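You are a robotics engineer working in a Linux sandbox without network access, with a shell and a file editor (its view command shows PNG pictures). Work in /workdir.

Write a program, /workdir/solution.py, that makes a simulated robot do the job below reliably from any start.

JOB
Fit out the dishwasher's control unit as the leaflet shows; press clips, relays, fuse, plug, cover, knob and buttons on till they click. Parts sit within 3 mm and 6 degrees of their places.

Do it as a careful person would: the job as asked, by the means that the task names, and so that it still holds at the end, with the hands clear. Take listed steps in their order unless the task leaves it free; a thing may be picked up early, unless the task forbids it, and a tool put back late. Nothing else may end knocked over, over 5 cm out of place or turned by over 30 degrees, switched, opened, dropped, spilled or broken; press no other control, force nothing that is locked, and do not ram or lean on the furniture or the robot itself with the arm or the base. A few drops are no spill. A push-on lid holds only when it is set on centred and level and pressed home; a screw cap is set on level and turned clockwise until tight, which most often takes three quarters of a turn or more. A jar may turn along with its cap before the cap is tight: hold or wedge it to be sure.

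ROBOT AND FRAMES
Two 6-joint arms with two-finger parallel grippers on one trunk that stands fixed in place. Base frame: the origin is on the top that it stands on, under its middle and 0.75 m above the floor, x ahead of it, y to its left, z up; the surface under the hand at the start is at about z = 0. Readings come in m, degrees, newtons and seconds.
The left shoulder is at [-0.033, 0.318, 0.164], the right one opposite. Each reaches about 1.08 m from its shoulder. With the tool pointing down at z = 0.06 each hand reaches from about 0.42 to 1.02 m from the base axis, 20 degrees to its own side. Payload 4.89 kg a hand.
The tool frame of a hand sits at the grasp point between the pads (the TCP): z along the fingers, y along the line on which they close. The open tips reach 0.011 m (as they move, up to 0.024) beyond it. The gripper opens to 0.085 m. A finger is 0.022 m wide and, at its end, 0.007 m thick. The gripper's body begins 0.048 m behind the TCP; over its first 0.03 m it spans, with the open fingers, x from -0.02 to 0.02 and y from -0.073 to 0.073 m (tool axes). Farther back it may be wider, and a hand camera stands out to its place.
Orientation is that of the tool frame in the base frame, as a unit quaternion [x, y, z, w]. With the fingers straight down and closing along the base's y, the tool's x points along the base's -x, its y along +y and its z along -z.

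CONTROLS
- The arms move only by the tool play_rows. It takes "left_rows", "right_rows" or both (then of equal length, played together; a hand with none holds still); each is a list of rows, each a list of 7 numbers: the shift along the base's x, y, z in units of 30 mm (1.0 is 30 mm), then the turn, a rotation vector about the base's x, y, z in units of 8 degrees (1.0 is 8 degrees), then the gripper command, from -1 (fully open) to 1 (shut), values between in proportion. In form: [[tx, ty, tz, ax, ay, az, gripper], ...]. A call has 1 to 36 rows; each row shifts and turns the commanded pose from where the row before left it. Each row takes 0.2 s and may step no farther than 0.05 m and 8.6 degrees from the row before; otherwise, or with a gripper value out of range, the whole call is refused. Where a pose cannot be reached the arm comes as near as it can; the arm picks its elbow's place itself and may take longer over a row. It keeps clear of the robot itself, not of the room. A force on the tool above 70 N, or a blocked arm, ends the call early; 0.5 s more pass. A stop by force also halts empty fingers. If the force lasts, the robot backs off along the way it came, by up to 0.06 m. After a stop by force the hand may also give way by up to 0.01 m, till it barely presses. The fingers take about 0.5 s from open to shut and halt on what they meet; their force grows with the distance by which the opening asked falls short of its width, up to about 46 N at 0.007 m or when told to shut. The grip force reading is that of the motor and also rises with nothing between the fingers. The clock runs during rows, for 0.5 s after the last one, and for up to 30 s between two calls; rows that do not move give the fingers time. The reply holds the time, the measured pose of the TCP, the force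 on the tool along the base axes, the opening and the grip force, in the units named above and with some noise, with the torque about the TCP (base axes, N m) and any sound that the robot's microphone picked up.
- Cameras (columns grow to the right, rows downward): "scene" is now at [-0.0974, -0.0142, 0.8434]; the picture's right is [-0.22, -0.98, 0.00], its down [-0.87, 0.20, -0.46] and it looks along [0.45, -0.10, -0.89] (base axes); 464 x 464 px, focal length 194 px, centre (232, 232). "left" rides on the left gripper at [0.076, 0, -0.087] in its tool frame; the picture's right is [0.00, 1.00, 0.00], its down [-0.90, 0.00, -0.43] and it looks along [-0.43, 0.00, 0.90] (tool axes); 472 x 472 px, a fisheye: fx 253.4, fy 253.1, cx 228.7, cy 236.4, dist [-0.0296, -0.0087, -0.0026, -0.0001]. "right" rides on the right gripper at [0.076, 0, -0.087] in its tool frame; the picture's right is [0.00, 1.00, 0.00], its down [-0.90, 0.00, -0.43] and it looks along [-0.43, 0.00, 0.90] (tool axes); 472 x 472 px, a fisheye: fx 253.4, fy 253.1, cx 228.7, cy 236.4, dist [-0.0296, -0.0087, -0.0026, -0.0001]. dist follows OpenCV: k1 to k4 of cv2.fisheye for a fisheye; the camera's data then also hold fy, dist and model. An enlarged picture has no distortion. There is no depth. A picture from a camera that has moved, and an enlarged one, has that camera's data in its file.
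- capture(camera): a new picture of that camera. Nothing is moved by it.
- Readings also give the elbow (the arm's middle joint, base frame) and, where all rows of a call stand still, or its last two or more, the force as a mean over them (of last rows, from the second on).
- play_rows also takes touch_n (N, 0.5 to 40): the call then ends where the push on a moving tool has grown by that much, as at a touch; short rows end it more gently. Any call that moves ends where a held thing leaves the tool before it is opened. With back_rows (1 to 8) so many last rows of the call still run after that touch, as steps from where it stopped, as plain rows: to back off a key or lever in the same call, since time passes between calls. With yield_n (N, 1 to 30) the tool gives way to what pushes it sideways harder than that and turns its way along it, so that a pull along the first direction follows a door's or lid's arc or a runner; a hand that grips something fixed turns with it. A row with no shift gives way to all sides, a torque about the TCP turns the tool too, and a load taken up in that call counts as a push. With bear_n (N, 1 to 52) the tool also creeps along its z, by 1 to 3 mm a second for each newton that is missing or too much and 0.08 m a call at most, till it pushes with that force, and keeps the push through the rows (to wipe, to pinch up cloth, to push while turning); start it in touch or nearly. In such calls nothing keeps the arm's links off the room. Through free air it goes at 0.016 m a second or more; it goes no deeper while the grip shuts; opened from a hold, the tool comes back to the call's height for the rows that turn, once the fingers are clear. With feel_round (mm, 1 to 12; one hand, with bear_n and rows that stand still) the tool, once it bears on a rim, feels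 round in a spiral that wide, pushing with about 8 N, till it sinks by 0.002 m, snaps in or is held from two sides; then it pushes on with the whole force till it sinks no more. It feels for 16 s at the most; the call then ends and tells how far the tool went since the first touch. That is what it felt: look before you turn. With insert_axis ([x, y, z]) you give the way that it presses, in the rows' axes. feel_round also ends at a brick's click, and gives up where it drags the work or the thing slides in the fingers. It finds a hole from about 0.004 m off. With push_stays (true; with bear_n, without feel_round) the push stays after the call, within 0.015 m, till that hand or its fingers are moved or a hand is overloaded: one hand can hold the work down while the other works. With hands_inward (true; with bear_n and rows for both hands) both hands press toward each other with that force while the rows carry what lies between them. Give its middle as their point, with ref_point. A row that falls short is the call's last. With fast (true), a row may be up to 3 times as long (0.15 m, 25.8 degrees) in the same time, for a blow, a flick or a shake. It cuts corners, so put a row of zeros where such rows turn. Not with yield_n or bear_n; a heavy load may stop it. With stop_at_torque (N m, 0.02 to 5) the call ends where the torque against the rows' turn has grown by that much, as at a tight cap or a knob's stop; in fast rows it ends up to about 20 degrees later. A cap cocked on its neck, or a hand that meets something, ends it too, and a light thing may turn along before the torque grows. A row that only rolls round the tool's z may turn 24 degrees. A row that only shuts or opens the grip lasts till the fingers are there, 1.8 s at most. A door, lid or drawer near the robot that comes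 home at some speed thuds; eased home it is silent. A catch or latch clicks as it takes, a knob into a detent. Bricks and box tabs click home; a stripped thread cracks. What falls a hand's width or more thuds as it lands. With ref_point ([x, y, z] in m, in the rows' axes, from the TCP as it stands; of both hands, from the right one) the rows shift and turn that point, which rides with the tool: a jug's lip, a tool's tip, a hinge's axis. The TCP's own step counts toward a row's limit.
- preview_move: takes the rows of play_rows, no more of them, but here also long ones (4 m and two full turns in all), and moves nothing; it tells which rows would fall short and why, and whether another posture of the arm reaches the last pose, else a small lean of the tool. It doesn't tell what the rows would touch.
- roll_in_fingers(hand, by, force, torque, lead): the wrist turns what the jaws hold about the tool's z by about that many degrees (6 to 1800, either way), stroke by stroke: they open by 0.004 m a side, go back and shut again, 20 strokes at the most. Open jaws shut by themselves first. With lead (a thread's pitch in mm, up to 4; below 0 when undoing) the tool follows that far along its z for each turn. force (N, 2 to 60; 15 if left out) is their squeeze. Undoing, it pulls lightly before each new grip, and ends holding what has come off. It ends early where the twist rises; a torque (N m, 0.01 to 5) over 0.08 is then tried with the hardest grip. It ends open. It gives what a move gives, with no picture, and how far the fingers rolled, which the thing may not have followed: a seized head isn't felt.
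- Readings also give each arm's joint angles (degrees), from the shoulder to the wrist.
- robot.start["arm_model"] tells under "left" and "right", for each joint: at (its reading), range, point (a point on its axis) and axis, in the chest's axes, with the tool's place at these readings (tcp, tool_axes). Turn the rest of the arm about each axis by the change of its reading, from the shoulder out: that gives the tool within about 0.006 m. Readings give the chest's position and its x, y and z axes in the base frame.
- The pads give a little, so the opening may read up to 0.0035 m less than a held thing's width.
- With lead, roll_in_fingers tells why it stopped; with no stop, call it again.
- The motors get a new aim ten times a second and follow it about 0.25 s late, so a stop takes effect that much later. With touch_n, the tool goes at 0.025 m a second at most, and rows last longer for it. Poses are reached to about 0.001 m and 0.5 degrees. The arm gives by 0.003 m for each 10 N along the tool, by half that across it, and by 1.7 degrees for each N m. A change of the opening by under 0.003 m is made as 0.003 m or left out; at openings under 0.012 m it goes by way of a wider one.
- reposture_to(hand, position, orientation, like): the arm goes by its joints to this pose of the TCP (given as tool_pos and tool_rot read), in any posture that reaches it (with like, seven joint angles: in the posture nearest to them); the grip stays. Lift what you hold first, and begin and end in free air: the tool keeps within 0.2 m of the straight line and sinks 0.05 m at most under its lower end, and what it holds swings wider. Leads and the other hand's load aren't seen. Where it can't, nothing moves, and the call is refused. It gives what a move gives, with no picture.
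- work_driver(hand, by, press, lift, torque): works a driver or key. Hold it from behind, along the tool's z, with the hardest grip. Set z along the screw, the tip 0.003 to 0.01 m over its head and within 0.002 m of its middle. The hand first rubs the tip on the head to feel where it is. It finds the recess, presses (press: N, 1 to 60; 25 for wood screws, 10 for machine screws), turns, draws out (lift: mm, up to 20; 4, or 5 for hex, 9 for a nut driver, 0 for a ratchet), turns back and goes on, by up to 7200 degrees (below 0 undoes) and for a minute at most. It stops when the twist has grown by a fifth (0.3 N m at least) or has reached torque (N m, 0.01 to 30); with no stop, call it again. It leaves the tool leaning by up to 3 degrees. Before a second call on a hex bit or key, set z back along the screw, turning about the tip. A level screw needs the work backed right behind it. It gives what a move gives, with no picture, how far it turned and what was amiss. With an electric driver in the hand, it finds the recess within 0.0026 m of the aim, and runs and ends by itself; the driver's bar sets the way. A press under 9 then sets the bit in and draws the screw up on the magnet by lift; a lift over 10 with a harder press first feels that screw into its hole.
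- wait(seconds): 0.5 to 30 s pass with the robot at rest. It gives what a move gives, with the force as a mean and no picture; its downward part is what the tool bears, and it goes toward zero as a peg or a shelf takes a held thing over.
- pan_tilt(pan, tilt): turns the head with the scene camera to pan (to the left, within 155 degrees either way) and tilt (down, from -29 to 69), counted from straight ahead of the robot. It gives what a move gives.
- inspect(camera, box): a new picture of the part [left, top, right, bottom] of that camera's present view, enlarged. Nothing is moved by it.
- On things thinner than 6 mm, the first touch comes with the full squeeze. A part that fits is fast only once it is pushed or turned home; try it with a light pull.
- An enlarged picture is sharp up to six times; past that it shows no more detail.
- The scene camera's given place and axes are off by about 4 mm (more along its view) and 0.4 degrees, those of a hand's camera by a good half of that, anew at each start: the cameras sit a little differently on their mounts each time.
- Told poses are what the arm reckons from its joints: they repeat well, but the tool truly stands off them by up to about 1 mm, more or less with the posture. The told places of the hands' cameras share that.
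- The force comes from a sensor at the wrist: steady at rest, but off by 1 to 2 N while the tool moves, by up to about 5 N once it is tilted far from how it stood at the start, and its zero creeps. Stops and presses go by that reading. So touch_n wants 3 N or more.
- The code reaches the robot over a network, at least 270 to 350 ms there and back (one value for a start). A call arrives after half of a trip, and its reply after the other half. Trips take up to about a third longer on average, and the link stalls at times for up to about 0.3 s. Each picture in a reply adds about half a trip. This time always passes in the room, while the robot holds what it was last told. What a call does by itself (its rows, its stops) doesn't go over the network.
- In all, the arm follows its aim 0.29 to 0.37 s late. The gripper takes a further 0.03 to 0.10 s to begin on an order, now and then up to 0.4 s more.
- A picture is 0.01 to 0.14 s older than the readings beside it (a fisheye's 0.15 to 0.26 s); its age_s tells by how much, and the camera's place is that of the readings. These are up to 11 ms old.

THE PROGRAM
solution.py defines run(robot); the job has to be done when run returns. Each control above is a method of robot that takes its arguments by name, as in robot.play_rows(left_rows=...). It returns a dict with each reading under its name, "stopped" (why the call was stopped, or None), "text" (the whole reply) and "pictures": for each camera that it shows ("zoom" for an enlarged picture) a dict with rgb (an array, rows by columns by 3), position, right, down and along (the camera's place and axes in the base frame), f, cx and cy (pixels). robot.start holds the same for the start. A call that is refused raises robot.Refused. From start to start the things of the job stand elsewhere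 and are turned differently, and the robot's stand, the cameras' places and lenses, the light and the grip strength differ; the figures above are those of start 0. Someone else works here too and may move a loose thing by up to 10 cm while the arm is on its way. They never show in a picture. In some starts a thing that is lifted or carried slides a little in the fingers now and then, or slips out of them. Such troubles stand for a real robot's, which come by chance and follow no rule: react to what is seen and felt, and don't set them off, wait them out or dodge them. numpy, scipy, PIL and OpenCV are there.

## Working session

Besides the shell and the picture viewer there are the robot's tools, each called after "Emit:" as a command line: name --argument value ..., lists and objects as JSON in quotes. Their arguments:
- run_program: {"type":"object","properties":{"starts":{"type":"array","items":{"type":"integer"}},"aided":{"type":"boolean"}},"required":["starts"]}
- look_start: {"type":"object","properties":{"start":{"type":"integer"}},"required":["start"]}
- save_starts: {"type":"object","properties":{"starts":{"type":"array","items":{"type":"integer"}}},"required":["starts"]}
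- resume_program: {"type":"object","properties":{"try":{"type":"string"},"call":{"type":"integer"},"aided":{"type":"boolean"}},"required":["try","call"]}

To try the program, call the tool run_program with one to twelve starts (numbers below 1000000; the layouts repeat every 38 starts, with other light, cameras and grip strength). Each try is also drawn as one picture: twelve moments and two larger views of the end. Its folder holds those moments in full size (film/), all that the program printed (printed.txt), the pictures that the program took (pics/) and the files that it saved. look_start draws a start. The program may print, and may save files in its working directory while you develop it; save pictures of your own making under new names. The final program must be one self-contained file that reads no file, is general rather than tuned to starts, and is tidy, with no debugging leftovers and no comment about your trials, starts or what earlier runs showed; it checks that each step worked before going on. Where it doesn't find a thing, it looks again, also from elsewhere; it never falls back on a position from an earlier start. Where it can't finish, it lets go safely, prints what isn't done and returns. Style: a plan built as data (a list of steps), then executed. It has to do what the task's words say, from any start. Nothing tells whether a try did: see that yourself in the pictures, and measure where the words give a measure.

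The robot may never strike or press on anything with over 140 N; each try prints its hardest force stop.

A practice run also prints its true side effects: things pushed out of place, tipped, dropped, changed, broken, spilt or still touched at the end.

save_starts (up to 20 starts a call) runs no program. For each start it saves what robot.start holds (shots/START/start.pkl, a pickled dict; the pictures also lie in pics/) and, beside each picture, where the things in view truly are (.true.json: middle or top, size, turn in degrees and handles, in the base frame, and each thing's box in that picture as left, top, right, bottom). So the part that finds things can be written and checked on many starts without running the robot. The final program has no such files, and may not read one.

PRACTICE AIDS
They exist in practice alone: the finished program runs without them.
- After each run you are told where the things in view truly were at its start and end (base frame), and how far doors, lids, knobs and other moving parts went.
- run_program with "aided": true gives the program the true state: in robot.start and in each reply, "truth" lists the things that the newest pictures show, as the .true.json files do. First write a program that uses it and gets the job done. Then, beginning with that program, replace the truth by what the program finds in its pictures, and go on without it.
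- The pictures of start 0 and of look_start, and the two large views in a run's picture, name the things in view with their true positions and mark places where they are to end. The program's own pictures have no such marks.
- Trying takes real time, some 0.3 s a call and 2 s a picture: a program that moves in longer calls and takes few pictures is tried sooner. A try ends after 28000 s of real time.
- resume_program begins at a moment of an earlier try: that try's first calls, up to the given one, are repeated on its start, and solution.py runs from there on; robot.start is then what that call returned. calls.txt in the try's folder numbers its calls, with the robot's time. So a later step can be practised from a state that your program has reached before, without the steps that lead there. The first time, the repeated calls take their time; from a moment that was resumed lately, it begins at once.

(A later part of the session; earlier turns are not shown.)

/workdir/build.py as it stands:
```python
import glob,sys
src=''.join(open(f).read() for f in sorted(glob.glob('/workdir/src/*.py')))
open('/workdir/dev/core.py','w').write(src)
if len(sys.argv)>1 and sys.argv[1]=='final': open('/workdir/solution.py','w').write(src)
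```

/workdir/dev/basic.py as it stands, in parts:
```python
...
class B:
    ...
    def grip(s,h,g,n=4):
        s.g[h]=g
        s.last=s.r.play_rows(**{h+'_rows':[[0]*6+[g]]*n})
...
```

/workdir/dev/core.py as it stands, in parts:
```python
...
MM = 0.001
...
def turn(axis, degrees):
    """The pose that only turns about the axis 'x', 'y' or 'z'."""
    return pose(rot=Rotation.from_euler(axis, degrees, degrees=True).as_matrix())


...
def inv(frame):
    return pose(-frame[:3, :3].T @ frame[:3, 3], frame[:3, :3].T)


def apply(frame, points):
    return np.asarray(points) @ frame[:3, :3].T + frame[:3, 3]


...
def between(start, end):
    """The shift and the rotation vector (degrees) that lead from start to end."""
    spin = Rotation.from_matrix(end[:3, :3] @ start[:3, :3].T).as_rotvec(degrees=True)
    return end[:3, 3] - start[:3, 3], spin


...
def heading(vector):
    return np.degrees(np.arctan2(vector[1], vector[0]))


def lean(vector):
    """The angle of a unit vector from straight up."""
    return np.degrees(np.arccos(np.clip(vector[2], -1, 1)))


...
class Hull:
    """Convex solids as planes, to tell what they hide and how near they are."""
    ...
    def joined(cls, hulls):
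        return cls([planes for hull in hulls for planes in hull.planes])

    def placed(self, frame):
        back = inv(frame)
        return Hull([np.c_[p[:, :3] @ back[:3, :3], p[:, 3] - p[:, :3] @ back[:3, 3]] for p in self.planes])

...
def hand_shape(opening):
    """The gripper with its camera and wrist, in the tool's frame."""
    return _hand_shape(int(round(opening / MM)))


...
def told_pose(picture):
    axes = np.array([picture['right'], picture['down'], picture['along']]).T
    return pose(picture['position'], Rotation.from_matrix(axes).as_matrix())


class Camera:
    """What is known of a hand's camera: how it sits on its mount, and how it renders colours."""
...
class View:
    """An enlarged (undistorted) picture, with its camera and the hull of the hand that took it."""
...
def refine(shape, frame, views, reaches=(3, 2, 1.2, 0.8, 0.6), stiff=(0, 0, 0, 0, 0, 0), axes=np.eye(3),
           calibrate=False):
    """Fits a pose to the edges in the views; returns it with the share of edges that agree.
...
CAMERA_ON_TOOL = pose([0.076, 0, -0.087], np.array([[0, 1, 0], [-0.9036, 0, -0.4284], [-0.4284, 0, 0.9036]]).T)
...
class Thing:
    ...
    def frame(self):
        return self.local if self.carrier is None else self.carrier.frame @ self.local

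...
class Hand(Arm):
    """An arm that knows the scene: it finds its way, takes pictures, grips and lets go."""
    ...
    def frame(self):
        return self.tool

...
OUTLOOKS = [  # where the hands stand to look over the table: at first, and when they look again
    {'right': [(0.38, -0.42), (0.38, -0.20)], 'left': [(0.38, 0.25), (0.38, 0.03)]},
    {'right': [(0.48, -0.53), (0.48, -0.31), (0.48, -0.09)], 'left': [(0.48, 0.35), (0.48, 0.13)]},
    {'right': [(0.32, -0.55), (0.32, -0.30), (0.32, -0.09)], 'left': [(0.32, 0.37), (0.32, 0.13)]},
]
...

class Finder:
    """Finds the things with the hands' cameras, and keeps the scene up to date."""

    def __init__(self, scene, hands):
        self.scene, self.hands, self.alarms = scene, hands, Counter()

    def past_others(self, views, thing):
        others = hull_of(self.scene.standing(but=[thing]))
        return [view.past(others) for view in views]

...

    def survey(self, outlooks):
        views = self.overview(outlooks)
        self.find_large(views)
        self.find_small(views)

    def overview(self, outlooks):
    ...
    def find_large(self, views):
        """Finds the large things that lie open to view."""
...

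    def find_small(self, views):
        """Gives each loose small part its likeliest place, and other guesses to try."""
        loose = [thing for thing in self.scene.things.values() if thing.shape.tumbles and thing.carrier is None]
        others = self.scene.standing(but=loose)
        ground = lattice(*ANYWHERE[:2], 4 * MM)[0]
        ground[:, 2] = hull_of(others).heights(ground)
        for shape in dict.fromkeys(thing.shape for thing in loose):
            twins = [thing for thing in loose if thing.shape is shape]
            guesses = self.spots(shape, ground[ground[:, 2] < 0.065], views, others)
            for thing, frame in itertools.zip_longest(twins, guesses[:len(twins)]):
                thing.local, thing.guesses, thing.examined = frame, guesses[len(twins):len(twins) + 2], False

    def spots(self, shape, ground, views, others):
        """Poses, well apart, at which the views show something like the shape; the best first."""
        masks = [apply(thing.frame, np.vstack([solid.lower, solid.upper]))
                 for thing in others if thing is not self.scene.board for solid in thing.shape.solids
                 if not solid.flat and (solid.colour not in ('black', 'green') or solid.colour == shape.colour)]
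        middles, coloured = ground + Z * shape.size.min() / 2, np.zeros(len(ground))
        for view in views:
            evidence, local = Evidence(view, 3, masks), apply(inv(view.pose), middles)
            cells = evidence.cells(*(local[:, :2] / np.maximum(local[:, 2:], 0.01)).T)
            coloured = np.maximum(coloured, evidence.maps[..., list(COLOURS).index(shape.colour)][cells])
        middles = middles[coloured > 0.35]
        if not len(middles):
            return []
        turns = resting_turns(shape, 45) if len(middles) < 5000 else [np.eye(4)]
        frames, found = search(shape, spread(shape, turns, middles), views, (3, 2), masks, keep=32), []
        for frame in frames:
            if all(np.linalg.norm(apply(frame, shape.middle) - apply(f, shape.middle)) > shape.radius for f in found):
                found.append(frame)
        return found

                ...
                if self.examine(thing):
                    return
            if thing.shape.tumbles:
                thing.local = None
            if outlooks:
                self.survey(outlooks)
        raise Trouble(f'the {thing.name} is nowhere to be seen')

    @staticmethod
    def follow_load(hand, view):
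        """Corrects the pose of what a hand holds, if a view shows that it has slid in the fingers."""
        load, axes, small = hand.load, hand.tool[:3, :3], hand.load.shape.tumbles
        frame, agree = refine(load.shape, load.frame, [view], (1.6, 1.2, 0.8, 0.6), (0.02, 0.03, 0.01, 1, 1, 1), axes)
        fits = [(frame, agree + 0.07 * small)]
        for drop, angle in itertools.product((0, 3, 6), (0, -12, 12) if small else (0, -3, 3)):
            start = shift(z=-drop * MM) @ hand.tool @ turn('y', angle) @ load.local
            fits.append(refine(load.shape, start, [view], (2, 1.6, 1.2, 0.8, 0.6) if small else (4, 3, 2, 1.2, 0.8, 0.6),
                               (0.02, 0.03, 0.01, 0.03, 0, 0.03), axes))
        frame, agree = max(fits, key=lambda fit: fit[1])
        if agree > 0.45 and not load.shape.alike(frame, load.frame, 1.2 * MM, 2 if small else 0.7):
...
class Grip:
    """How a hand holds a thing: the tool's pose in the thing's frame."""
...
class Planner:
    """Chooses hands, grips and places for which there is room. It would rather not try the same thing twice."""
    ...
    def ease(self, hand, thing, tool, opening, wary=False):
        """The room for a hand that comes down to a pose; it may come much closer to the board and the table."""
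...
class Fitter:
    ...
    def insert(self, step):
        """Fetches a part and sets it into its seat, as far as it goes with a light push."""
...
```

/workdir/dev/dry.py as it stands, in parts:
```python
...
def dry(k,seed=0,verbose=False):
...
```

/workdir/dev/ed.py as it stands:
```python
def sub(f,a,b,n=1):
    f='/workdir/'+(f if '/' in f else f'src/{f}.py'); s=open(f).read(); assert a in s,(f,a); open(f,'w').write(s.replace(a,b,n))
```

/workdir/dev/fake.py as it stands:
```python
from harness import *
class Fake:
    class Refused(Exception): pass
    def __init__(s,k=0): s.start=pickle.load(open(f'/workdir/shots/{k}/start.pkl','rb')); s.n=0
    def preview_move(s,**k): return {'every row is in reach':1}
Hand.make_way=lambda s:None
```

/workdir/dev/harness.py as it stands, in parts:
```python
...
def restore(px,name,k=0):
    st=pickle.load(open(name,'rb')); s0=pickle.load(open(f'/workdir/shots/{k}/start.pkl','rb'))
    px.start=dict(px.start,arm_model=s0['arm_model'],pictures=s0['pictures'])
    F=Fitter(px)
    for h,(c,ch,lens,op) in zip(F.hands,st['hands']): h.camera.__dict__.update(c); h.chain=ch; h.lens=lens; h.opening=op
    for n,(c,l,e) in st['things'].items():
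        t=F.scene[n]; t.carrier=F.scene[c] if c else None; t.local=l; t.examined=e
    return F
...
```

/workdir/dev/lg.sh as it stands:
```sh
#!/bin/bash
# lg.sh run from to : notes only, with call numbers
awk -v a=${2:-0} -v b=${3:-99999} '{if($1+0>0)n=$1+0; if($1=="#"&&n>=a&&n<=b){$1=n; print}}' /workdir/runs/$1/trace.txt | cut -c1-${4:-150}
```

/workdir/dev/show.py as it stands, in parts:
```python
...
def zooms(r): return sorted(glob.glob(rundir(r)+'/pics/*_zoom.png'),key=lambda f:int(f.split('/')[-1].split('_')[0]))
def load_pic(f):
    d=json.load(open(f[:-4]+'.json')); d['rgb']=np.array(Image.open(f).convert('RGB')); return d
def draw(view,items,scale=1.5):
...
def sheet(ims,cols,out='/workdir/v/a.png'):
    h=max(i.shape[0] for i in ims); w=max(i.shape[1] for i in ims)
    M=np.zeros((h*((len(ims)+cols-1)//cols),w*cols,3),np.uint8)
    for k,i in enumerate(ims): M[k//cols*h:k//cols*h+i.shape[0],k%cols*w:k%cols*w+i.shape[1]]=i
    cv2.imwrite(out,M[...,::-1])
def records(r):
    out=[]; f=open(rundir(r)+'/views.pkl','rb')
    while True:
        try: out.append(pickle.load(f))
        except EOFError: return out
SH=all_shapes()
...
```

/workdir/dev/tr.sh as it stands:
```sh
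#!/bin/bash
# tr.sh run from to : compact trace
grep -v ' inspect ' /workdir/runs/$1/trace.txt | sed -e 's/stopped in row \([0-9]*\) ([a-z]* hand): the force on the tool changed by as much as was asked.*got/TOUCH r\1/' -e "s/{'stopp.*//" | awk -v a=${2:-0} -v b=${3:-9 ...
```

```bash
cd /workdir && python - <<'E'
import sys; sys.path.insert(0,'dev')
from ed import sub
sub('i_finder',"""    def survey(self, outlooks):
        views = self.overview(outlooks)
        self.find_large(views)
        self.find_small(views)
""","""    def survey(self, outlooks):
        views = self.overview(outlooks)
        self.find_large(views)
        self.find_small(views, on_top=outlooks is not OUTLOOKS[0])
""")
sub('i_finder','''    def find_small(self, views):
        """Gives each loose small part its likeliest place, and other guesses to try."""
''','''    def find_small(self, views, on_top=False):
        """Gives each loose small part its likeliest place, and other guesses to try; on_top also on other things."""
''')
sub('i_finder',"""            guesses = self.spots(shape, ground[ground[:, 2] < 0.065], views, others)
""","""            masks = [apply(thing.frame, np.vstack([solid.lower, solid.upper]))
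                     for thing in others if thing is not self.scene.board for solid in thing.shape.solids
                     if not solid.flat and misleads(solid.colour, shape.colour, on_top)]
            guesses = self.spots(shape, ground[ground[:, 2] < 0.085], views, masks)
""")
sub('i_finder','''    def spots(self, shape, ground, views, others):
        """Poses, well apart, at which the views show something like the shape; the best first."""
        masks = [apply(thing.frame, np.vstack([solid.lower, solid.upper]))
                 for thing in others if thing is not self.scene.board for solid in thing.shape.solids
                 if not solid.flat and (solid.colour not in ('black', 'green') or solid.colour == shape.colour)]
''','''    @staticmethod
    def spots(shape, ground, views, masks):
        """Poses, well apart, at which the views show something like the shape outside the masks; the best first."""
''')
sub('i_finder','''class Finder:
''','''def misleads(colour, wanted, on_top):
    """Whether a solid of a colour is masked in the search for a part; on_top only if it looks like the part."""
    pale = ('white', 'grey', None)
    return colour == wanted or (colour in pale and wanted in pale if on_top else colour not in ('black', 'green'))


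class Finder:
''')
E
python build.py
cat > dev/t_top.py <<'E'
from show import *
import core, harness
from fake import Fake
def test(run,state,name,lo,hi):
    px=Fake(); F=harness.restore(px,f'/workdir/runs/{run}/{state}.pkl'); t=F.scene[name]; t.carrier=None; t.local=None
    tr=[r for r in records(run) if r['n']>=lo][0]['truth']; true=[x['centre'] for x in tr if name in x['name']]
    groups=[]; last=-99
    for f in zooms(run):
        n=int(f.split('/')[-1].split('_')[0])
        if lo<=n<=hi:
            d=load_pic(f)
            if abs(d['position'][2]-0.407)<0.004:
                h=F.hands[0] if abs(d['position'][1]+0.31)<0.26 and d['position'][1]<-0.05 else F.hands[1]
                tool=told_pose(d)@inv(CAMERA_ON_TOOL)
                if not groups or (h is F.hands[0] and groups[-1][-1].camera is not h.camera): groups.append([])
                groups[-1].append(View(d,h.camera,hand_shape(0.03).hull.placed(tool)))
    for g in groups:
        for top in (False,True):
            t0=time.process_time(); F.finder.find_small(g,top)
            print(run,len(g),top,[np.round((apply(f,t.shape.middle)-true[0])*1e3).tolist() for f in [t.local]+t.guesses if f is not None],
                  'others',[round(min(np.linalg.norm(o.middle-x['centre']) for x in tr if o.name.split()[-1] in x['name'] and 'centre' in x)*1e3) if o.local is not None else None for o in F.scene.things.values() if o.shape.tumbles and o.carrier is None and o is not t],'%.0fs'%(time.process_time()-t0))
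test('028_start72','s7','orange relay',590,705)
test('028_start75','s13','red button',780,846)
E
cd dev && python t_top.py
```

```text
028_start72 10 False [[255.0, 650.0, -50.0], [214.0, 639.0, -58.0]] others [1, 3, 1, 4, 2] 6s
028_start72 10 True [[256.0, 651.0, -50.0], [212.0, 639.0, -54.0], [-0.0, -2.0, 2.0]] others [1, 3, 1, 4, 2] 5s
028_start72 8 False [[119.0, 11.0, -30.0], [114.0, 35.0, -33.0]] others [1, 1, 2, 1, 1] 5s
028_start72 8 True [[0.0, -1.0, -5.0], [-8.0, 6.0, -28.0], [115.0, 19.0, -33.0]] others [1, 1, 2, 1, 1] 5s
028_start72 8 False [[268.0, 650.0, -47.0], [130.0, 25.0, -34.0], [117.0, 164.0, -35.0]] others [2, 3, 2, 2, 1] 5s
028_start72 8 True [[0.0, -2.0, 0.0], [130.0, 15.0, -36.0], [-9.0, -7.0, -25.0]] others [2, 3, 2, 2, 1] 4s
028_start75 2 False [] others [] 1s
028_start75 2 True [[276.0, -121.0, -53.0], [288.0, -120.0, -51.0]] others [] 1s
```

```bash
cd /workdir/dev && python - <<'E'
from show import *
for f in zooms('028_start75'):
    n=int(f.split('/')[-1].split('_')[0])
    if 776<=n<=860: print(n,np.round(load_pic(f)['position'],3),end='; ')
E
echo; cd ..; dev/tr.sh 028_start75 780 846 120 | head -30
```

```text
777 [ 0.23 -0.03  0.24]; 781 [ 0.23 -0.03  0.25]; 792 [ 0.23 -0.03  0.25]; 796 [ 0.4  -0.34  0.19]; 799 [ 0.33 -0.23  0.19]; 804 [ 0.39 -0.2   0.17]; 810 [ 0.23 -0.08  0.23]; 811 [ 0.23 -0.08  0.23]; 818 [ 0.23 -0.08  0.23]; 823 [0.46 0.01 0.16]; 829 [ 0.23 -0.11  0.23]; 836 [ 0.27 -0.21  0.25]; 840 [ 0.21 -0.1   0.24]; 843 [ 0.3  -0.42  0.41]; 844 [ 0.3  -0.42  0.41]; 847 [ 0.3  -0.2   0.41]; 848 [ 0.3  -0.2   0.41]; 853 [0.3  0.25 0.41]; 854 [0.3  0.25 0.41]; 857 [0.3  0.03 0.41]; 858 [0.3  0.03 0.41]; 
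782 t1385.8 r n14  p[379.7, -420.0, 320.6] f[-0.9, 0.5, -0.5] g0.0  
786 t1390.1 r n10  p[379.5, -198.8, 319.3] f[-0.4, 0.4, -0.3] g0.0  
790 t1395.6 r n16  p[400.5, -609.6, 321.0] f[-0.7, 0.0, -0.1] g0.0  
792 t1399.7 l n14  p[378.7, 249.6, 320.2] f[0.5, 0.2, 0.1] g17.6  
796 t1403.9 l n10  p[380.5, 30.2, 319.9] f[1.0, 0.2, -0.3] g17.6  
800 t1415.8 l n19  p[400.0, 609.3, 320.4] f[-0.1, 0.0, -0.5] g17.6  
802 t1418.4 r n7  p[480.2, -529.5, 319.7] f[-0.9, -0.2, 0.0] g0.0  
806 t1422.7 r n10  p[479.7, -309.8, 320.0] f[-0.3, -0.2, 0.1] g0.0  
810 t1426.9 r n10  p[479.8, -90.6, 320.0] f[-0.1, -0.5, -0.5] g0.0  
814 t1433.0 r n19  p[400.4, -610.3, 319.7] f[-0.5, -0.2, 0.0] g0.0  
816 t1436.8 l n12  p[480.2, 349.8, 320.0] f[0.3, 0.4, -0.2] g17.6  
820 t1441.1 l n10  p[480.0, 130.2, 320.5] f[0.9, 0.6, -0.4] g17.6  
824 t1454.0 l n19  p[400.8, 609.4, 320.5] f[0.1, 0.2, -0.3] g17.6  
826 t1456.6 r n7  p[320.5, -549.2, 319.9] f[-0.1, -0.2, 0.3] g0.0  
830 t1461.3 r n12  p[319.0, -300.0, 320.4] f[-0.8, 0.3, -0.2] g0.0  
834 t1465.5 r n10  p[320.3, -89.9, 319.9] f[-1.1, -0.6, 0.0] g0.0  
838 t1471.6 r n19  p[399.7, -609.6, 320.2] f[-0.7, 0.1, -0.3] g0.0  
840 t1475.1 l n11  p[319.9, 369.4, 319.4] f[0.6, 0.5, -0.3] g17.6  
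844 t1479.4 l n10  p[319.8, 129.8, 320.2] f[0.4, 0.8, -0.2] g17.6  
# TROUBLE red button: the red button is nowhere to be seen
```

```bash
cd /workdir/dev && sed -i "s/^test('028_start72'.*//; s/780,846)/841,990)/" t_top.py && python t_top.py
```

```text
028_start75 8 False [] others [] 1s
028_start75 8 True [[-2.0, 1.0, -3.0], [277.0, -130.0, -53.0]] others [] 1s
028_start75 10 False [] others [] 1s
028_start75 10 True [[1.0, -2.0, 2.0], [-5.0, -3.0, -10.0], [299.0, 169.0, -2.0]] others [] 1s
028_start75 10 False [] others [] 1s
028_start75 10 True [[1.0, -1.0, 0.0]] others [] 1s
028_start75 8 False [] others [] 1s
028_start75 8 True [[0.0, -1.0, 1.0], [3.0, -3.0, -10.0], [276.0, -123.0, -52.0]] others [] 1s
028_start75 10 False [] others [] 1s
028_start75 10 True [[-1.0, -1.0, -1.0], [296.0, 168.0, 5.0], [289.0, 174.0, -6.0]] others [] 1s
028_start75 10 False [] others [] 1s
028_start75 10 True [[-0.0, -0.0, -0.0]] others [] 1s
```

```bash
cd /workdir && cat > dev/t_grips.py <<'E'
from dry import *
ch=Planner.chosen; L=[]
def chosen(s,m):
    if m.thing.shape.tumbles and lean(m.thing.frame[:3,2])<35: L.append(round((m.thing.shape.size[2]-m.grip.tips[2,3])*1e3))
    return ch(s,m)
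Planner.chosen=chosen
for k in eval(sys.argv[1]):
    F=dry(k,int(sys.argv[2]))
print(sorted(Counter(L).items()))
E
python - <<'E'
import sys; sys.path.insert(0,'dev')
from ed import sub
sub('j_planner',"depths, closings = (11, 8), ","depths, closings = (11, 8, 5), ")
sub('j_planner',"depths, closings = (14, 9), ","depths, closings = (14, 9, 5), ")
sub('j_planner',"np.ptp(shape.corners @ closing), cost + (depths[0] - depth + abs(aside)) / 10)","np.ptp(shape.corners @ closing), cost + (depths[0] - depth + abs(aside)) / 10 + 5 * (depth < 6))")
E
python build.py; cd dev; (timeout 550 python t_grips.py "range(0,38,2)" 0 > /tmp/g0.txt & timeout 550 python t_grips.py "range(1,38,2)" 3 > /tmp/g1.txt; wait); grep -v OK /tmp/g0.txt /tmp/g1.txt; grep -c OK /tmp/g0.txt /tmp/g1.txt
```

```text
/tmp/g0.txt:[(8, 41), (11, 54), (13, 1), (14, 95)]
/tmp/g1.txt:[(5, 1), (8, 42), (11, 53), (14, 94)]
/tmp/g0.txt:19
/tmp/g1.txt:19
```

```bash
cd /workdir && for k in 68 69 74; do dev/lg.sh 028_start$k | tail -4; done; cat > dev/t_tight.py <<'E'
from dry import *
import harness
for run,state,name in (('028_start68','s3','first clip'),('028_start69','s6','second blue relay'),('028_start74','s8','fuse')):
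    F=harness.restore(Fake(),f'/workdir/runs/{run}/{state}.pkl'); t=F.scene[name]; core.print=print
    Hand.make_way=lambda s:None
    rel=inv(F.scene['housing'].frame)@t.frame
    print(run,name,(rel[:3,3]*1e3).round(1),'lean',round(lean(rel[:3,2])),'yaw',round(heading(rel[:3,0])))
    for depth in (14,11,8,6,5,4):
        best=(-9,)
        for h in F.hands:
            closings=[turn('z',a)[:3,1] for a in range(0,360,30 if t.shape.is_round else 90)]
            for c in closings:
                for aside in (0,5,-5,8,-8):
                    g=Grip(Z*(t.shape.size[2]-depth*MM)+np.cross(Z,c)*aside*MM,c,Z,np.ptp(t.shape.corners@c),0)
                    for extra in (7,4):
                        e=F.planner.ease(h,t,t.frame@g.pose,g.width+extra*MM)
                        best=max(best,(round(e*1e3,1),extra,h.side,aside,round(heading(c))))
        print('  depth',depth,best)
E
cd dev; python t_tight.py
```

```text
201 no move first clip 1.5s
201 no move first clip 18.7s
201 TROUBLE first clip: no hand can take the first clip
201 STEP first clip False saved s3 03:03:09 cpu141
584 no move second blue relay 0.8s
584 no move second blue relay 21.0s
584 TROUBLE second blue relay: no hand can take the second blue relay
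584 STEP second blue relay False saved s6 03:20:06 cpu184
582 no move fuse 0.5s
582 no move fuse 13.4s
582 TROUBLE fuse: no hand can take the fuse
582 STEP fuse False saved s8 03:20:16 cpu181
028_start68 first clip [-80.9 -45.3   7.8] lean 0 yaw 0
  depth 14 (np.float64(-4.7), 4, 'right', 8, 180)
  depth 11 (np.float64(-3.4), 4, 'right', 5, 30)
  depth 8 (np.float64(-3.1), 4, 'right', 8, 150)
  depth 6 (np.float64(-1.7), 4, 'right', 0, 180)
  depth 5 (np.float64(-0.8), 4, 'right', 8, 0)
  depth 4 (np.float64(0.1), 4, 'right', 5, 0)
028_start69 second blue relay [-1.  13.6 18.6] lean 0 yaw -179
  depth 14 (np.float64(-0.8), 7, 'right', 0, 180)
  depth 11 (np.float64(-0.6), 7, 'right', 0, 180)
  depth 8 (np.float64(1.4), 4, 'right', 8, 180)
  depth 6 (np.float64(2.2), 7, 'right', 8, 0)
  depth 5 (np.float64(3.2), 7, 'right', 8, 0)
  depth 4 (np.float64(4.2), 7, 'right', 8, 0)
028_start74 fuse [-56.5  11.5  17.9] lean 12 yaw 157
  depth 14 (np.float64(-3.6), 4, 'right', 8, 90)
  depth 11 (np.float64(-2.1), 7, 'right', 8, 90)
  depth 8 (np.float64(-0.1), 4, 'right', 5, 90)
  depth 6 (np.float64(0.3), 4, 'right', 5, 90)
  depth 5 (np.float64(0.3), 4, 'right', 8, 90)
  depth 4 (np.float64(0.7), 4, 'right', 5, 90)
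```

```bash
cd /workdir && python - <<'E'
import sys; sys.path.insert(0,'dev')
from ed import sub
sub('j_planner',"depths, closings = (11, 8, 5), ","depths, closings = (11, 8), ")
sub('j_planner',"depths, closings = (14, 9, 5), ","depths, closings = (14, 9), ")
sub('j_planner'," + 5 * (depth < 6))",")")
E
python build.py
cat runs/027_start57/printed.txt; ls runs/027_start57; head -c 1500 runs/027_start57/calls.txt; echo; grep -n "touch_n" runs/027_start57/calls.txt | head -20 | cut -c1-260
```

```text
housing: something is in the way
housing: something is in the way
housing: something is in the way
housing: something is in the way
cover: the cover slipped out
the control unit is fitted out
calls.txt
film
film.png
pics
printed.txt
solution.py
1 0.6 s preview_move
2 5.9 s play_rows
3 6.3 s preview_move
4 9.5 s play_rows
5 9.8 s inspect
6 10.3 s inspect
7 10.9 s preview_move
8 13.8 s play_rows
9 14.2 s inspect
10 14.7 s inspect
11 15.2 s preview_move
12 19.4 s play_rows
13 19.8 s preview_move
14 23.5 s play_rows
15 23.8 s inspect
16 24.4 s inspect
17 24.9 s preview_move
18 27.8 s play_rows
19 28.2 s inspect
20 28.7 s inspect
21 41.0 s preview_move
22 43.9 s play_rows
23 44.2 s inspect
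24 44.8 s preview_move
25 48.3 s play_rows
26 48.7 s inspect
27 49.2 s preview_move
28 52.2 s play_rows
29 52.5 s inspect
30 53.1 s preview_move
31 56.0 s play_rows
32 56.4 s inspect
33 56.9 s preview_move
34 61.0 s play_rows
35 61.4 s inspect
36 62.0 s preview_move
37 68.7 s play_rows
38 69.1 s inspect
39 70.2 s preview_move
40 75.0 s play_rows
41 75.4 s preview_move
42 78.7 s play_rows
43 79.1 s inspect
44 79.7 s preview_move
45 83.4 s play_rows
46 83.8 s inspect
47 84.3 s preview_move
48 87.3 s play_rows
49 87.6 s inspect
50 88.2 s preview_move
51 88.6 s preview_move
52 88.9 s preview_move
53 89.3 s preview_move
54 89.7 s preview_move
55 90.2 s preview_move
56 90.6 s preview_move
57 93.5 s play_rows
58 93.9 s inspect
59 94.4 s preview_move
60 98.6 s play_rows
61 98.9 s inspect
62 99.5 s preview_move
63 105.3 s play_rows
64 105.6 s inspect
65 125.3 s preview_move
66 129.5 s play_rows
67 129.9 s inspect
68 130.4 s preview_move
69 133.3 s play_rows
70 133.7 s inspect
71 134.8 s preview_move
72 138.1 s play_rows
73 138.5 s inspect
74 13
```

```bash
cd /workdir && dev/lg.sh 028_start57 | head -30; dev/tr.sh 028_start57 70 130 170 | head -40
```

```text
38 calib left 0.83 [-1.98 1.41 3.01] [-0.14 -0.12 0.33]
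64 calib right 0.84 [-1.58 2.24 0.95] [ 0.17 -0.06 0.05]
64 SAVED s0
70 examine housing 2 0.8 err[1.4, 0.4, -1.5] lean3/2 yaw160/160.0
76 examine fuse 2 [0.89 0.36] err[0.7, 0.2, -1.9] lean90/90 yaw8/8.0
76 move r fuse w25 o39 lean 0>0 up90 to [ 386. -334. 15.] 0.9s
82 confirm fuse 0.95 err[0.4, 0.3, -1.8] lean90/90 yaw8/8.0
83 short 0.7
89 grip [ 0. -0.2 -1. ] [-0.4 2.6 0.1] err[0.1, -0.8, -0.2] lean90/90 yaw30/30.0
90 short -0.2
92 move r housing w6 o20 lean 3>0 up0 to [ 269. -131. 9.] 0.1s
98 confirm housing 0.97 err[1.6, 0.4, -1.7] lean2/2 yaw160/160.0
99 short 0.2
105 grip [0. 0. 0.] [0. 0. 0.] err[0.9, -0.2, -1.2] lean0/0 yaw-90/-90.0
106 short -0.8
114 examine housing 2 0.8 err[1.4, -0.1, -0.2] lean0/0 yaw-90/-90.0
114 STEP housing True saved s1 02:57:59 cpu39
122 examine card 2 0.78 err[0.2, -0.2, -0.2] lean0/0 yaw79/79.0
122 move l card w14 o28 lean 0>0 up0 to [ 269. -147. 24.] 0.0s
127 confirm card 0.82 err[0.0, 0.1, -0.4] lean0/0 yaw79/79.0
128 short 0.6
133 grip [0. 0. 0.] [0. 0. 0.] err[0.1, 0.3, -0.5] lean0/0 yaw-90/-90.0
134 short -0.3
144 examine card 2 0.79 err[1.0, -0.6, -1.5] lean0/0 yaw-90/-90.0
144 STEP card True saved s2 02:59:06 cpu40
72 t137.5 r n12  p[439.3, -148.9, 99.9] f[-0.4, -0.6, -0.1] g85.1  
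75 t141.0 r n8  p[374.7, -38.6, 101.2] f[-0.1, -0.5, -0.2] g85.1  
# examine fuse 2 [0.89 0.36] err[0.7, 0.2, -1.9] lean90/90 yaw8/8.0
#   move r fuse w25 o39 lean 0>0 up90 to [ 386. -334.   15.] 0.9s
81 t153.1 r n32  p[349.6, -94.8, 84.5] f[0.2, -0.1, 0.3] g39.2  
#   confirm fuse 0.95 err[0.4, 0.3, -1.8] lean90/90 yaw8/8.0
83 t157.4 r n14 {'touch_n': 5.0} p[349.7, -92.9, 34.0] f[0.3, -0.3, -0.1] g39.2  
#   short 0.7
84 t159.3 r n3  p[349.6, -92.9, 34.0] f[0.4, -0.2, 0.4] g24.8  
85 t161.2 r n5  p[349.2, -93.2, 83.4] f[-0.2, -0.5, -0.1] g24.8  
87 t169.9 r n36  p[381.1, -268.3, 113.1] f[-0.3, 0.2, -0.5] g24.8  
88 t174.4 r n18  p[392.3, -344.9, 85.6] f[0.3, -0.5, 0.1] g24.8  
#   grip [ 0.  -0.2 -1. ] [-0.4  2.6  0.1] err[0.1, -0.8, -0.2] lean90/90 yaw30/30.0
90 t179.2 r n15 {'touch_n': 4.0} p[393.3, -344.7, 34.1] f[0.4, -0.2, 1.7] g24.8 TOUCH r15"}
#   short -0.2
91 t180.9 r n3  p[393.4, -344.7, 34.1] f[-0.4, -0.1, 0.5] g39.6  
92 t182.9 r n5  p[393.3, -344.5, 84.6] f[-0.2, -0.7, 0.3] g39.6  
#   move r housing w6 o20 lean 3>0 up0 to [ 269. -131.    9.] 0.1s
96 t192.4 r n36  p[228.7, -218.7, 114.4] f[-0.2, -0.7, 0.0] g19.6  
97 t195.9 r n13  p[179.9, -183.1, 87.7] f[-0.3, -0.4, 0.2] g19.6  
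#   confirm housing 0.97 err[1.6, 0.4, -1.7] lean2/2 yaw160/160.0
99 t200.1 r n13 {'touch_n': 5.0} p[180.3, -182.0, 38.4] f[-0.2, 0.0, 0.3] g19.6  
#   short 0.2
100 t201.9 r n3  p[179.9, -182.4, 38.2] f[-1.8, -1.3, 0.2] g5.9  
101 t204.1 r n5  p[180.2, -182.7, 89.0] f[-0.2, -0.6, -6.1] g5.9  
103 t212.8 r n36  p[327.5, -133.8, 118.8] f[-0.6, -0.4, -5.2] g5.9  
104 t214.6 r n4  p[331.0, -130.4, 92.7] f[-0.6, 0.2, -5.7] g5.9  
#   grip [0. 0. 0.] [0. 0. 0.] err[0.9, -0.2, -1.2] lean0/0 yaw-90/-90.0
106 t219.8 r n14 {'touch_n': 10.399999999999999} p[331.2, -130.2, 42.2] f[0.0, 0.5, -4.6] g5.9 TOUCH r14"}
#   short -0.8
107 t221.6 r n3  p[331.1, -130.1, 42.3] f[0.3, 0.2, -0.1] g20.0  
108 t223.6 r n5  p[331.0, -130.4, 92.2] f[0.2, -0.6, -0.3] g20.0  
110 t228.9 r n20  p[365.8, -211.1, 197.8] f[0.0, -0.3, -0.5] g20.0  
113 t232.6 r n9  p[268.5, -48.2, 198.3] f[-0.2, -1.1, 0.1] g20.0  
# examine housing 2 0.8 err[1.4, -0.1, -0.2] lean0/0 yaw-90/-90.0
# STEP housing True saved s1 02:57:59 cpu39
116 t239.1 r n20  p[400.3, -610.3, 319.3] f[0.0, -0.1, -0.3] g20.0  
118 t244.9 l n22  p[324.4, 21.9, 213.9] f[-0.1, 0.2, 0.6] g85.1  
121 t248.7 l n10  p[227.3, 186.4, 214.3] f[-0.1, -0.5, -0.1] g85.1  
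# examine card 2 0.78 err[0.2, -0.2, -0.2] lean0/0 yaw79/79.0
```

```bash
cd /workdir && sed -n 64,150p runs/027_start57/calls.txt | sed 's/ s / /; s/preview_move/pv/; s/play_rows/PLAY/; s/inspect/pic/' | tr '\n' ';'; echo; cd dev; python - <<'E'
from show import *
for f in zooms('027_start57')[18:48]:
    n=int(f.split('/')[-1].split('_')[0]); print(n,np.round(load_pic(f)['position'],3),end='; ')
E
```

```text
64 105.6 pic;65 125.3 pv;66 129.5 PLAY;67 129.9 pic;68 130.4 pv;69 133.3 PLAY;70 133.7 pic;71 134.8 pv;72 138.1 PLAY;73 138.5 pic;74 139.0 pv;75 141.7 PLAY;76 142.0 pic;77 143.8 pv;78 146.6 PLAY;79 146.9 pic;80 147.4 pv;81 150.0 PLAY;82 150.3 pic;83 152.7 pv;84 153.1 pv;85 153.4 pv;86 153.9 pv;87 161.6 PLAY;88 162.0 pic;89 165.7 PLAY;90 167.5 PLAY;91 169.4 PLAY;92 170.0 pv;93 178.2 PLAY;94 182.7 PLAY;95 183.2 pic;96 187.4 PLAY;97 189.2 PLAY;98 191.2 PLAY;99 191.6 pv;100 191.9 pv;101 192.5 pv;102 200.7 PLAY;103 204.2 PLAY;104 204.6 pic;105 208.4 PLAY;106 210.2 PLAY;107 212.1 PLAY;108 212.7 pv;109 220.9 PLAY;110 222.7 PLAY;111 223.0 pic;112 226.9 PLAY;113 227.3 pv;114 232.1 PLAY;115 232.4 pic;116 232.9 pic;117 233.5 pv;118 236.4 PLAY;119 236.8 pic;120 237.3 pic;121 237.8 pv;122 242.0 PLAY;123 242.4 pv;124 246.1 PLAY;125 246.4 pic;126 247.0 pic;127 247.5 pv;128 250.5 PLAY;129 250.8 pic;130 251.4 pic;131 266.0 pv;132 270.7 PLAY;133 271.1 pv;134 277.7 PLAY;135 280.9 PLAY;136 282.7 PLAY;137 284.6 PLAY;138 285.1 pv;139 291.8 PLAY;140 292.2 pic;141 292.7 pv;142 295.6 PLAY;143 296.0 pic;144 297.1 pv;145 297.4 pv;146 297.8 pv;147 304.8 PLAY;148 305.1 pic;149 309.1 PLAY;150 310.9 PLAY;
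74 [ 0.28 -0.45  0.24]; 79 [ 0.28 -0.3   0.24]; 83 [ 0.22 -0.21  0.28]; 87 [ 0.12 -0.04  0.28]; 90 [ 0.36 -0.15  0.19]; 94 [ 0.3  -0.04  0.19]; 97 [ 0.4  -0.18  0.2 ]; 101 [ 0.33 -0.07  0.2 ]; 108 [ 0.43 -0.08  0.17]; 116 [ 0.46 -0.31  0.17]; 127 [ 0.25 -0.21  0.18]; 135 [ 0.33 -0.05  0.18]; 140 [ 0.3  -0.42  0.41]; 141 [ 0.3  -0.42  0.41]; 144 [ 0.3  -0.2   0.41]; 145 [ 0.3  -0.2   0.41]; 151 [0.3  0.25 0.41]; 152 [0.3  0.25 0.41]; 155 [0.3  0.03 0.41]; 156 [0.3  0.03 0.41]; 168 [ 0.22 -0.21  0.29]; 171 [ 0.12 -0.04  0.29]; 177 [ 0.25 -0.21  0.18]; 185 [ 0.33 -0.06  0.18]; 190 [ 0.3  -0.42  0.41]; 191 [ 0.3  -0.42  0.41]; 194 [ 0.3  -0.2   0.41]; 195 [ 0.3  -0.2   0.41]; 200 [0.3  0.25 0.41]; 201 [0.3  0.25 0.41]; 
```

```bash
cd /workdir && cat > solution.py <<'E'
def run(robot):
    s=robot.start
    print(s['text'][:1500])
    r=robot.wait(seconds=1)
    print({k:r[k] for k in ('right_tool_pos','right_tool_rot','right_force','right_ft_torque','right_finger_gap')})
    for cam in ('right','scene'):
        r=robot.capture(camera=cam)
    for t in r.get('truth',[]):
        if any(k in t['name'] for k in ('housing','fuse','relay','clip','board')): print({k:t.get(k) for k in ('name','centre','yaw','tilt','foot_top_z')})
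    for i in range(5):
        r=robot.play_rows(right_rows=[[0,0,-0.1,0,0,0,1]]*1+[[0,0,0,0,0,0,1]]*3)
        print({k:r[k] for k in ('right_tool_pos','right_force','right_ft_torque','stopped')})
        if r['right_force'][2]>8: break
E
```

```text
(no output)
```

Emit:
resume_program --try "027_start57" --call 112 --aided true

```text
start 57: the program ran to its end; ended at 233 s after 5 calls; force stops 0; side effects: control case is still touched; picture: runs/029_start57/film.png
truly, at the start (base frame, m): control housing middle [0.2, -0.125, 0.025], turned 160.0 degrees; circuit card middle [0.227, 0.105, 0.044], turned 79.0 degrees; white clip middle [0.435, -0.398, 0.007], turned -4.0 degrees; white clip middle [0.366, -0.425, 0.016], turned -36.0 degrees; blue relay middle [0.393, 0.181, 0.018], turned -114.0 degrees; blue relay middle [0.456, -0.147, 0.009], turned 105.0 degrees; orange relay middle [0.476, -0.008, 0.011], turned 103.0 degrees; fuse middle [0.349, -0.094, 0.016], turned 8.0 degrees; coding plug middle [0.385, -0.128, 0.023], turned -90.0 degrees; control cover middle [0.268, -0.375, 0.036], turned -90.0 degrees; program knob middle [0.385, -0.21, 0.019], turned -90.0 degrees; green button middle [0.385, -0.28, 0.017], turned -90.0 degrees; red button middle [0.472, -0.247, 0.008], turned -8.0 degrees; teal napkin middle [0.42, -0.605, 0.019], its own corners [[0.491, -0.613, 0.002], [0.465, -0.687, 0.001], [0.424, -0.636, 0.049], [0.442, -0.522, 0.001]], 26% lying open; control unit parts board middle [0.31, -0.13, 0.009], turned -90.0 degrees; control unit leaflet middle [0.62, -0.174, 0.133], turned -91.0 degrees
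truly, at the end (base frame, m): control housing middle [0.268, -0.13, 0.045], turned -90.0 degrees; circuit card middle [0.227, 0.105, 0.044], turned 79.0 degrees; white clip middle [0.435, -0.398, 0.007], turned -4.0 degrees; white clip middle [0.366, -0.425, 0.016], turned -36.0 degrees; blue relay middle [0.393, 0.181, 0.018], turned -113.0 degrees; blue relay middle [0.456, -0.147, 0.009], turned 105.0 degrees; orange relay middle [0.476, -0.008, 0.011], turned 103.0 degrees; fuse middle [0.396, -0.345, 0.016], turned 30.0 degrees; coding plug middle [0.385, -0.128, 0.023], turned -90.0 degrees; control cover middle [0.281, -0.348, 0.036], turned -90.0 degrees; program knob middle [0.385, -0.21, 0.019], turned -90.0 degrees; green button middle [0.385, -0.28, 0.017], turned -90.0 degrees; red button middle [0.472, -0.247, 0.008], turned -8.0 degrees; control unit parts board middle [0.31, -0.13, 0.009], turned -90.0 degrees; control unit leaflet middle [0.62, -0.174, 0.133], turned -91.0 degrees; green shorts middle [0.502, 0.379, 0.031], its own corners (two of the hem, then the upper outer ends) [[0.542, 0.425, 0.001], [0.436, 0.406, 0.001], [0.424, 0.394, 0.034], [0.499, 0.484, 0.002]], the middle of its top edge [0.422, 0.344, 0.057], 22% lying open
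clock: 226.9
left_tool_pos: [0.3997, 0.6097, 0.3193]
left_tool_rot: [0.003, 1.0, -0.001, 0.001]
left_force: [0.3, -0.8, 0.4]
left_ft_torque: [0.11, 0.01, 0.01]
left_finger_gap: 0.0851
left_finger_force: 0.1
left_joint angles: [-49.4, -17.4, 0.0, 108.6, 91.2, 89.8, -49.8]
left_elbow: [-0.0169, 0.319, 0.5701]
right_tool_pos: [0.3313, -0.1302, 0.0598]
right_tool_rot: [0.706, 0.708, -0.005, 0.002]
right_force: [-0.4, 0.2, -3.8]
right_ft_torque: [-0.29, -0.19, -0.06]
right_finger_gap: 0.0059
right_finger_force: 47.6
right_joint angles: [27.4, 1.2, 0.0, 135.8, 136.4, 90.5, 117.3]
right_elbow: [0.064, -0.41, 0.5889]
right joints allow a turn about the tool's z of: [50.0, -290.0]
chest position: [-0.0001, -0.0001, 0.1641]
chest axes: [[1.0, 0.0, 0.0], [0.0, 1.0, 0.0], [0.0, 0.0, 1.0]]
head pan, tilt: [-18.7, 65.4]
stopped in row 12 (right hand): the force on the tool changed by as much as was asked; the commanded pose now lies on the row's line, as far along as the tool got
{'right_tool_pos': [0.3314, -0.1304, 0.0599], 'right_tool_rot': [0.706, 0.708, -0.004, 0.002], 'right_force': [0.0, 0.0, -3.0], 'right_ft_torque': [-0.28, -0.23, -0.03], 'right_finger_gap': 0.0059}
{'name': 'control housing', 'centre': [0.269, -0.13, 0.045], 'yaw': -90.0, 'tilt': 10, 'foot_top_z': [0.008, 0.082]}
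{'name': 'white clip', 'centre': [0.435, -0.398, 0.007], 'yaw': -4.0, 'tilt': 0, 'foot_top_z': [0.0, 0.014]}
{'name': 'white clip', 'centre': [0.366, -0.425, 0.016], 'yaw': -36.0, 'tilt': 0, 'foot_top_z': [0.009, 0.023]}
{'name': 'blue relay', 'centre': [0.393, 0.181, 0.018], 'yaw': -113.0, 'tilt': 90, 'foot_top_z': [0.009, 0.026]}
{'name': 'blue relay', 'centre': [0.456, -0.147, 0.009], 'yaw': 105.0, 'tilt': 90, 'foot_top_z': [0.0, 0.017]}
{'name': 'orange relay', 'centre': [0.476, -0.008, 0.011], 'yaw': 103.0, 'tilt': 90, 'foot_top_z': [0.0, 0.021]}
{'name': 'fuse', 'centre': [0.396, -0.345, 0.016], 'yaw': 30.0, 'tilt': 90, 'foot_top_z': [0.009, 0.022]}
{'name': 'control unit parts board', 'centre': [0.31, -0.13, 0.009], 'yaw': -90.0, 'tilt': 0, 'foot_top_z': [0.0, 0.017]}
{'right_tool_pos': [0.331, -0.1304, 0.0596], 'right_force': [-1.6, -0.3, 2.9], 'right_ft_torque': [-0.25, -0.27, 0.02], 'stopped': None}
{'right_tool_pos': [0.3311, -0.1303, 0.0595], 'right_force': [-4.4, -4.2, 12.8], 'right_ft_torque': [-0.53, -0.23, -0.02], 'stopped': None}
```

```bash
cd /workdir && python build.py final; cd dev; cat > t_tilt.py <<'E'
from show import *
sh=SH['housing']; ims=[]
for f in zooms('027_start57'):
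    d=load_pic(f); n=int(f.split('/')[-1].split('_')[0])
    tool=told_pose(d)@inv(CAMERA_ON_TOOL)
    if n<420 and 0.08<tool[2,3]<0.11 and lean(-tool[:3,2])<12 and (abs(tool[0,3]-0.335)<0.025 or abs(tool[0,3]-0.21)<0.025) and abs(tool[1,3]+0.13)<0.04 and abs(abs(heading(tool[:3,0]))-90)<5:
        v=View(d,Camera(),hand_shape(0.006).hull.placed(tool)); best=[]
        for x in (0,-20,20):
          for y in (62,-62):
            for side in (1,-1):
                g=Grip(np.array([x,y,10])*MM,Y*side,Z,6*MM,0); fr=tool@inv(g.pose)
                if abs(heading(fr[:3,0])+90)>20 or abs(fr[0,3]-0.27)>0.04 or abs(fr[1,3]+0.135)>0.014: continue
                for a in (0,-3,3,-6,6,-9,9,-12,12):
                    st=tool@turn('y',a)@inv(g.pose)
                    r,ag=refine(sh,st,[v],(4,3,2,1.2,.8,.6),(0.02,0.03,0.01,0.03,0,0.03),tool[:3,:3])
                    best.append((round(ag,2),a,(between(fr,r)[1]@tool[:3,:3]).round(1).tolist(),x,r))
        best.sort(key=lambda b:-b[0])
        print(n,(tool[:3,3]*1e3).round(),[b[:4] for b in best[:2]],'from0/3:',[b[:3] for b in best if abs(b[1])<=3][:1])
        if best: ims.append(draw(v,[(sh,best[0][4])],0.9))
sheet(ims,3)
E
python t_tilt.py
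```

```text
135 [ 330. -129.   93.] [(np.float64(0.67), 0, [-0.0, -1.0, 0.0], 0), (np.float64(0.58), -3, [0.0, -3.0, 0.3], 0)] from0/3: [(np.float64(0.67), 0, [-0.0, -1.0, 0.0])]
185 [ 330. -140.   93.] [(np.float64(0.68), 0, [-0.0, 0.8, 0.1], 0), (np.float64(0.49), 9, [0.0, 9.7, 0.1], 0)] from0/3: [(np.float64(0.68), 0, [-0.0, 0.8, 0.1])]
234 [ 330. -120.   91.] [(np.float64(0.25), 0, [0.0, 0.9, 0.2], -20), (np.float64(0.25), 3, [0.0, 3.8, 0.2], -20)] from0/3: [(np.float64(0.25), 0, [0.0, 0.9, 0.2])]
280 [ 332. -142.   92.] [(np.float64(0.72), -3, [-0.0, -3.1, 0.3], 0), (np.float64(0.7), 0, [0.1, -3.2, 0.4], 0)] from0/3: [(np.float64(0.72), -3, [-0.0, -3.1, 0.3])]
327 [ 206. -106.   92.] [(np.float64(0.4), 0, [0.1, -1.2, 0.3], -20), (np.float64(0.39), 3, [0.2, 1.7, 0.3], -20)] from0/3: [(np.float64(0.4), 0, [0.1, -1.2, 0.3])]
```

View /workdir/v/a.png

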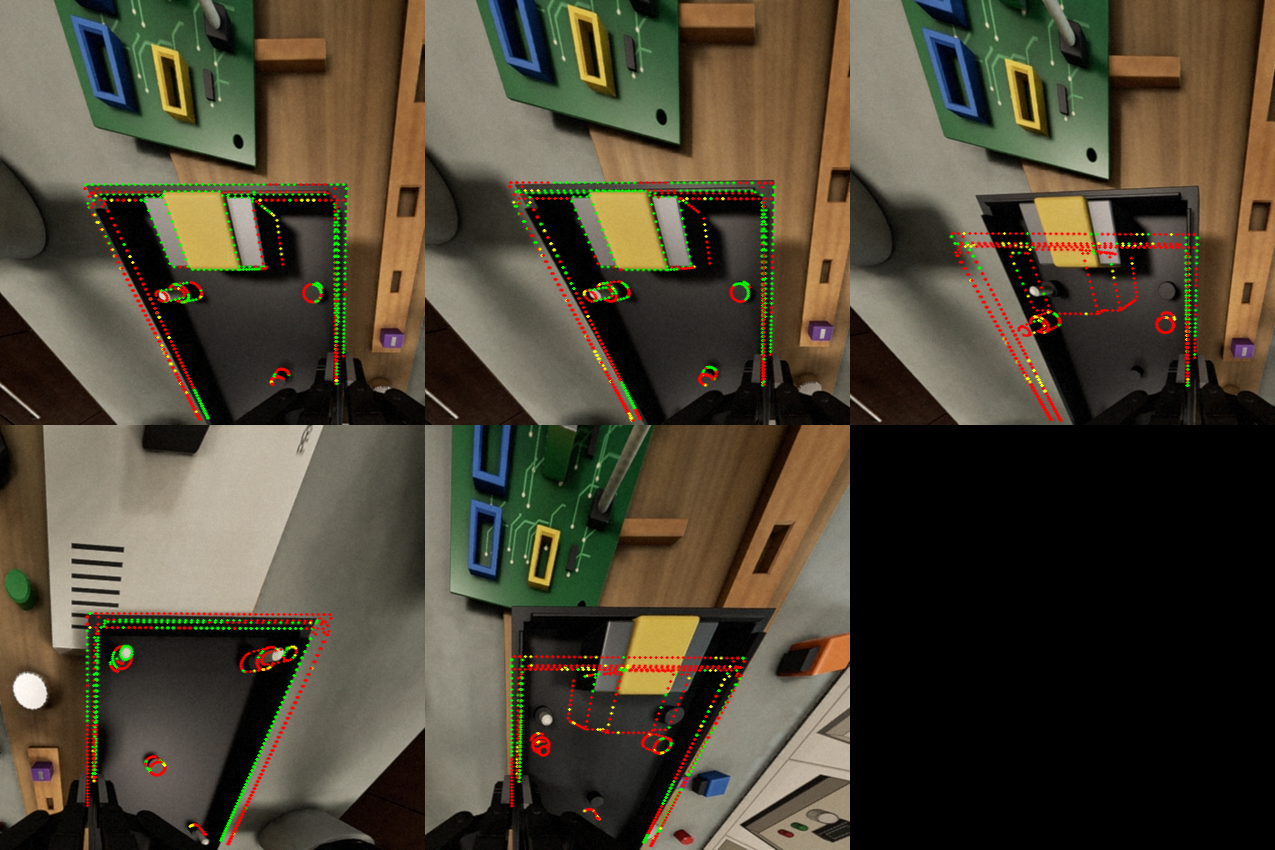

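```bash
cd /workdir/dev; cat > t_cover.py <<'E'
from show import *
import harness
from fake import Fake
F=harness.restore(Fake(),'/workdir/runs/028_start57/s0.pkl'); sc=F.scene
old={n:t.local for n,t in sc.things.items()}
groups=[]
for f in zooms('027_start57'):
    n=int(f.split('/')[-1].split('_')[0]); d=load_pic(f)
    if 130<n<330 and abs(d['position'][2]-0.407)<0.006:
        h=F.hands[0] if d['position'][1]<-0.05 else F.hands[1]; tool=told_pose(d)@inv(CAMERA_ON_TOOL)
        if not groups or (h is F.hands[0] and groups[-1][-1].camera is not h.camera): groups.append([])
        hull=[hand_shape(0.006).hull.placed(tool)]
        if h is F.hands[0]:
            g=Grip(np.array([0,62,10])*MM,Y*(1 if len(groups)<4 else -1),Z,6*MM,0); hull.append(sc['housing'].shape.hull.placed(tool@inv(g.pose)))
        groups[-1].append(View(d,h.camera,Hull.joined(hull)))
ims=[]
for g in groups:
    for n,l in old.items(): sc[n].local=l
    sc['housing'].carrier=F.hands[0]
    F.finder.find_large(g); print(len(g),(sc['cover'].middle*1e3).round(),round(heading(sc['cover'].frame[:3,0])),(sc['card'].middle*1e3).round())
    if len(ims)<8: ims+=[draw(v,[(sc['cover'].shape,sc['cover'].frame)],0.65) for v in g[:4]]
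sheet(ims,4)
E
python t_cover.py
```

```text
8 [ 588. -116.   33.] 85 [228. 104.  43.]
8 [ 269. -375.   35.] -90 [227. 105.  44.]
8 [600. -95.  13.] 82 [228. 104.  44.]
8 [ 289. -346.   35.] -93 [227. 104.  43.]
```

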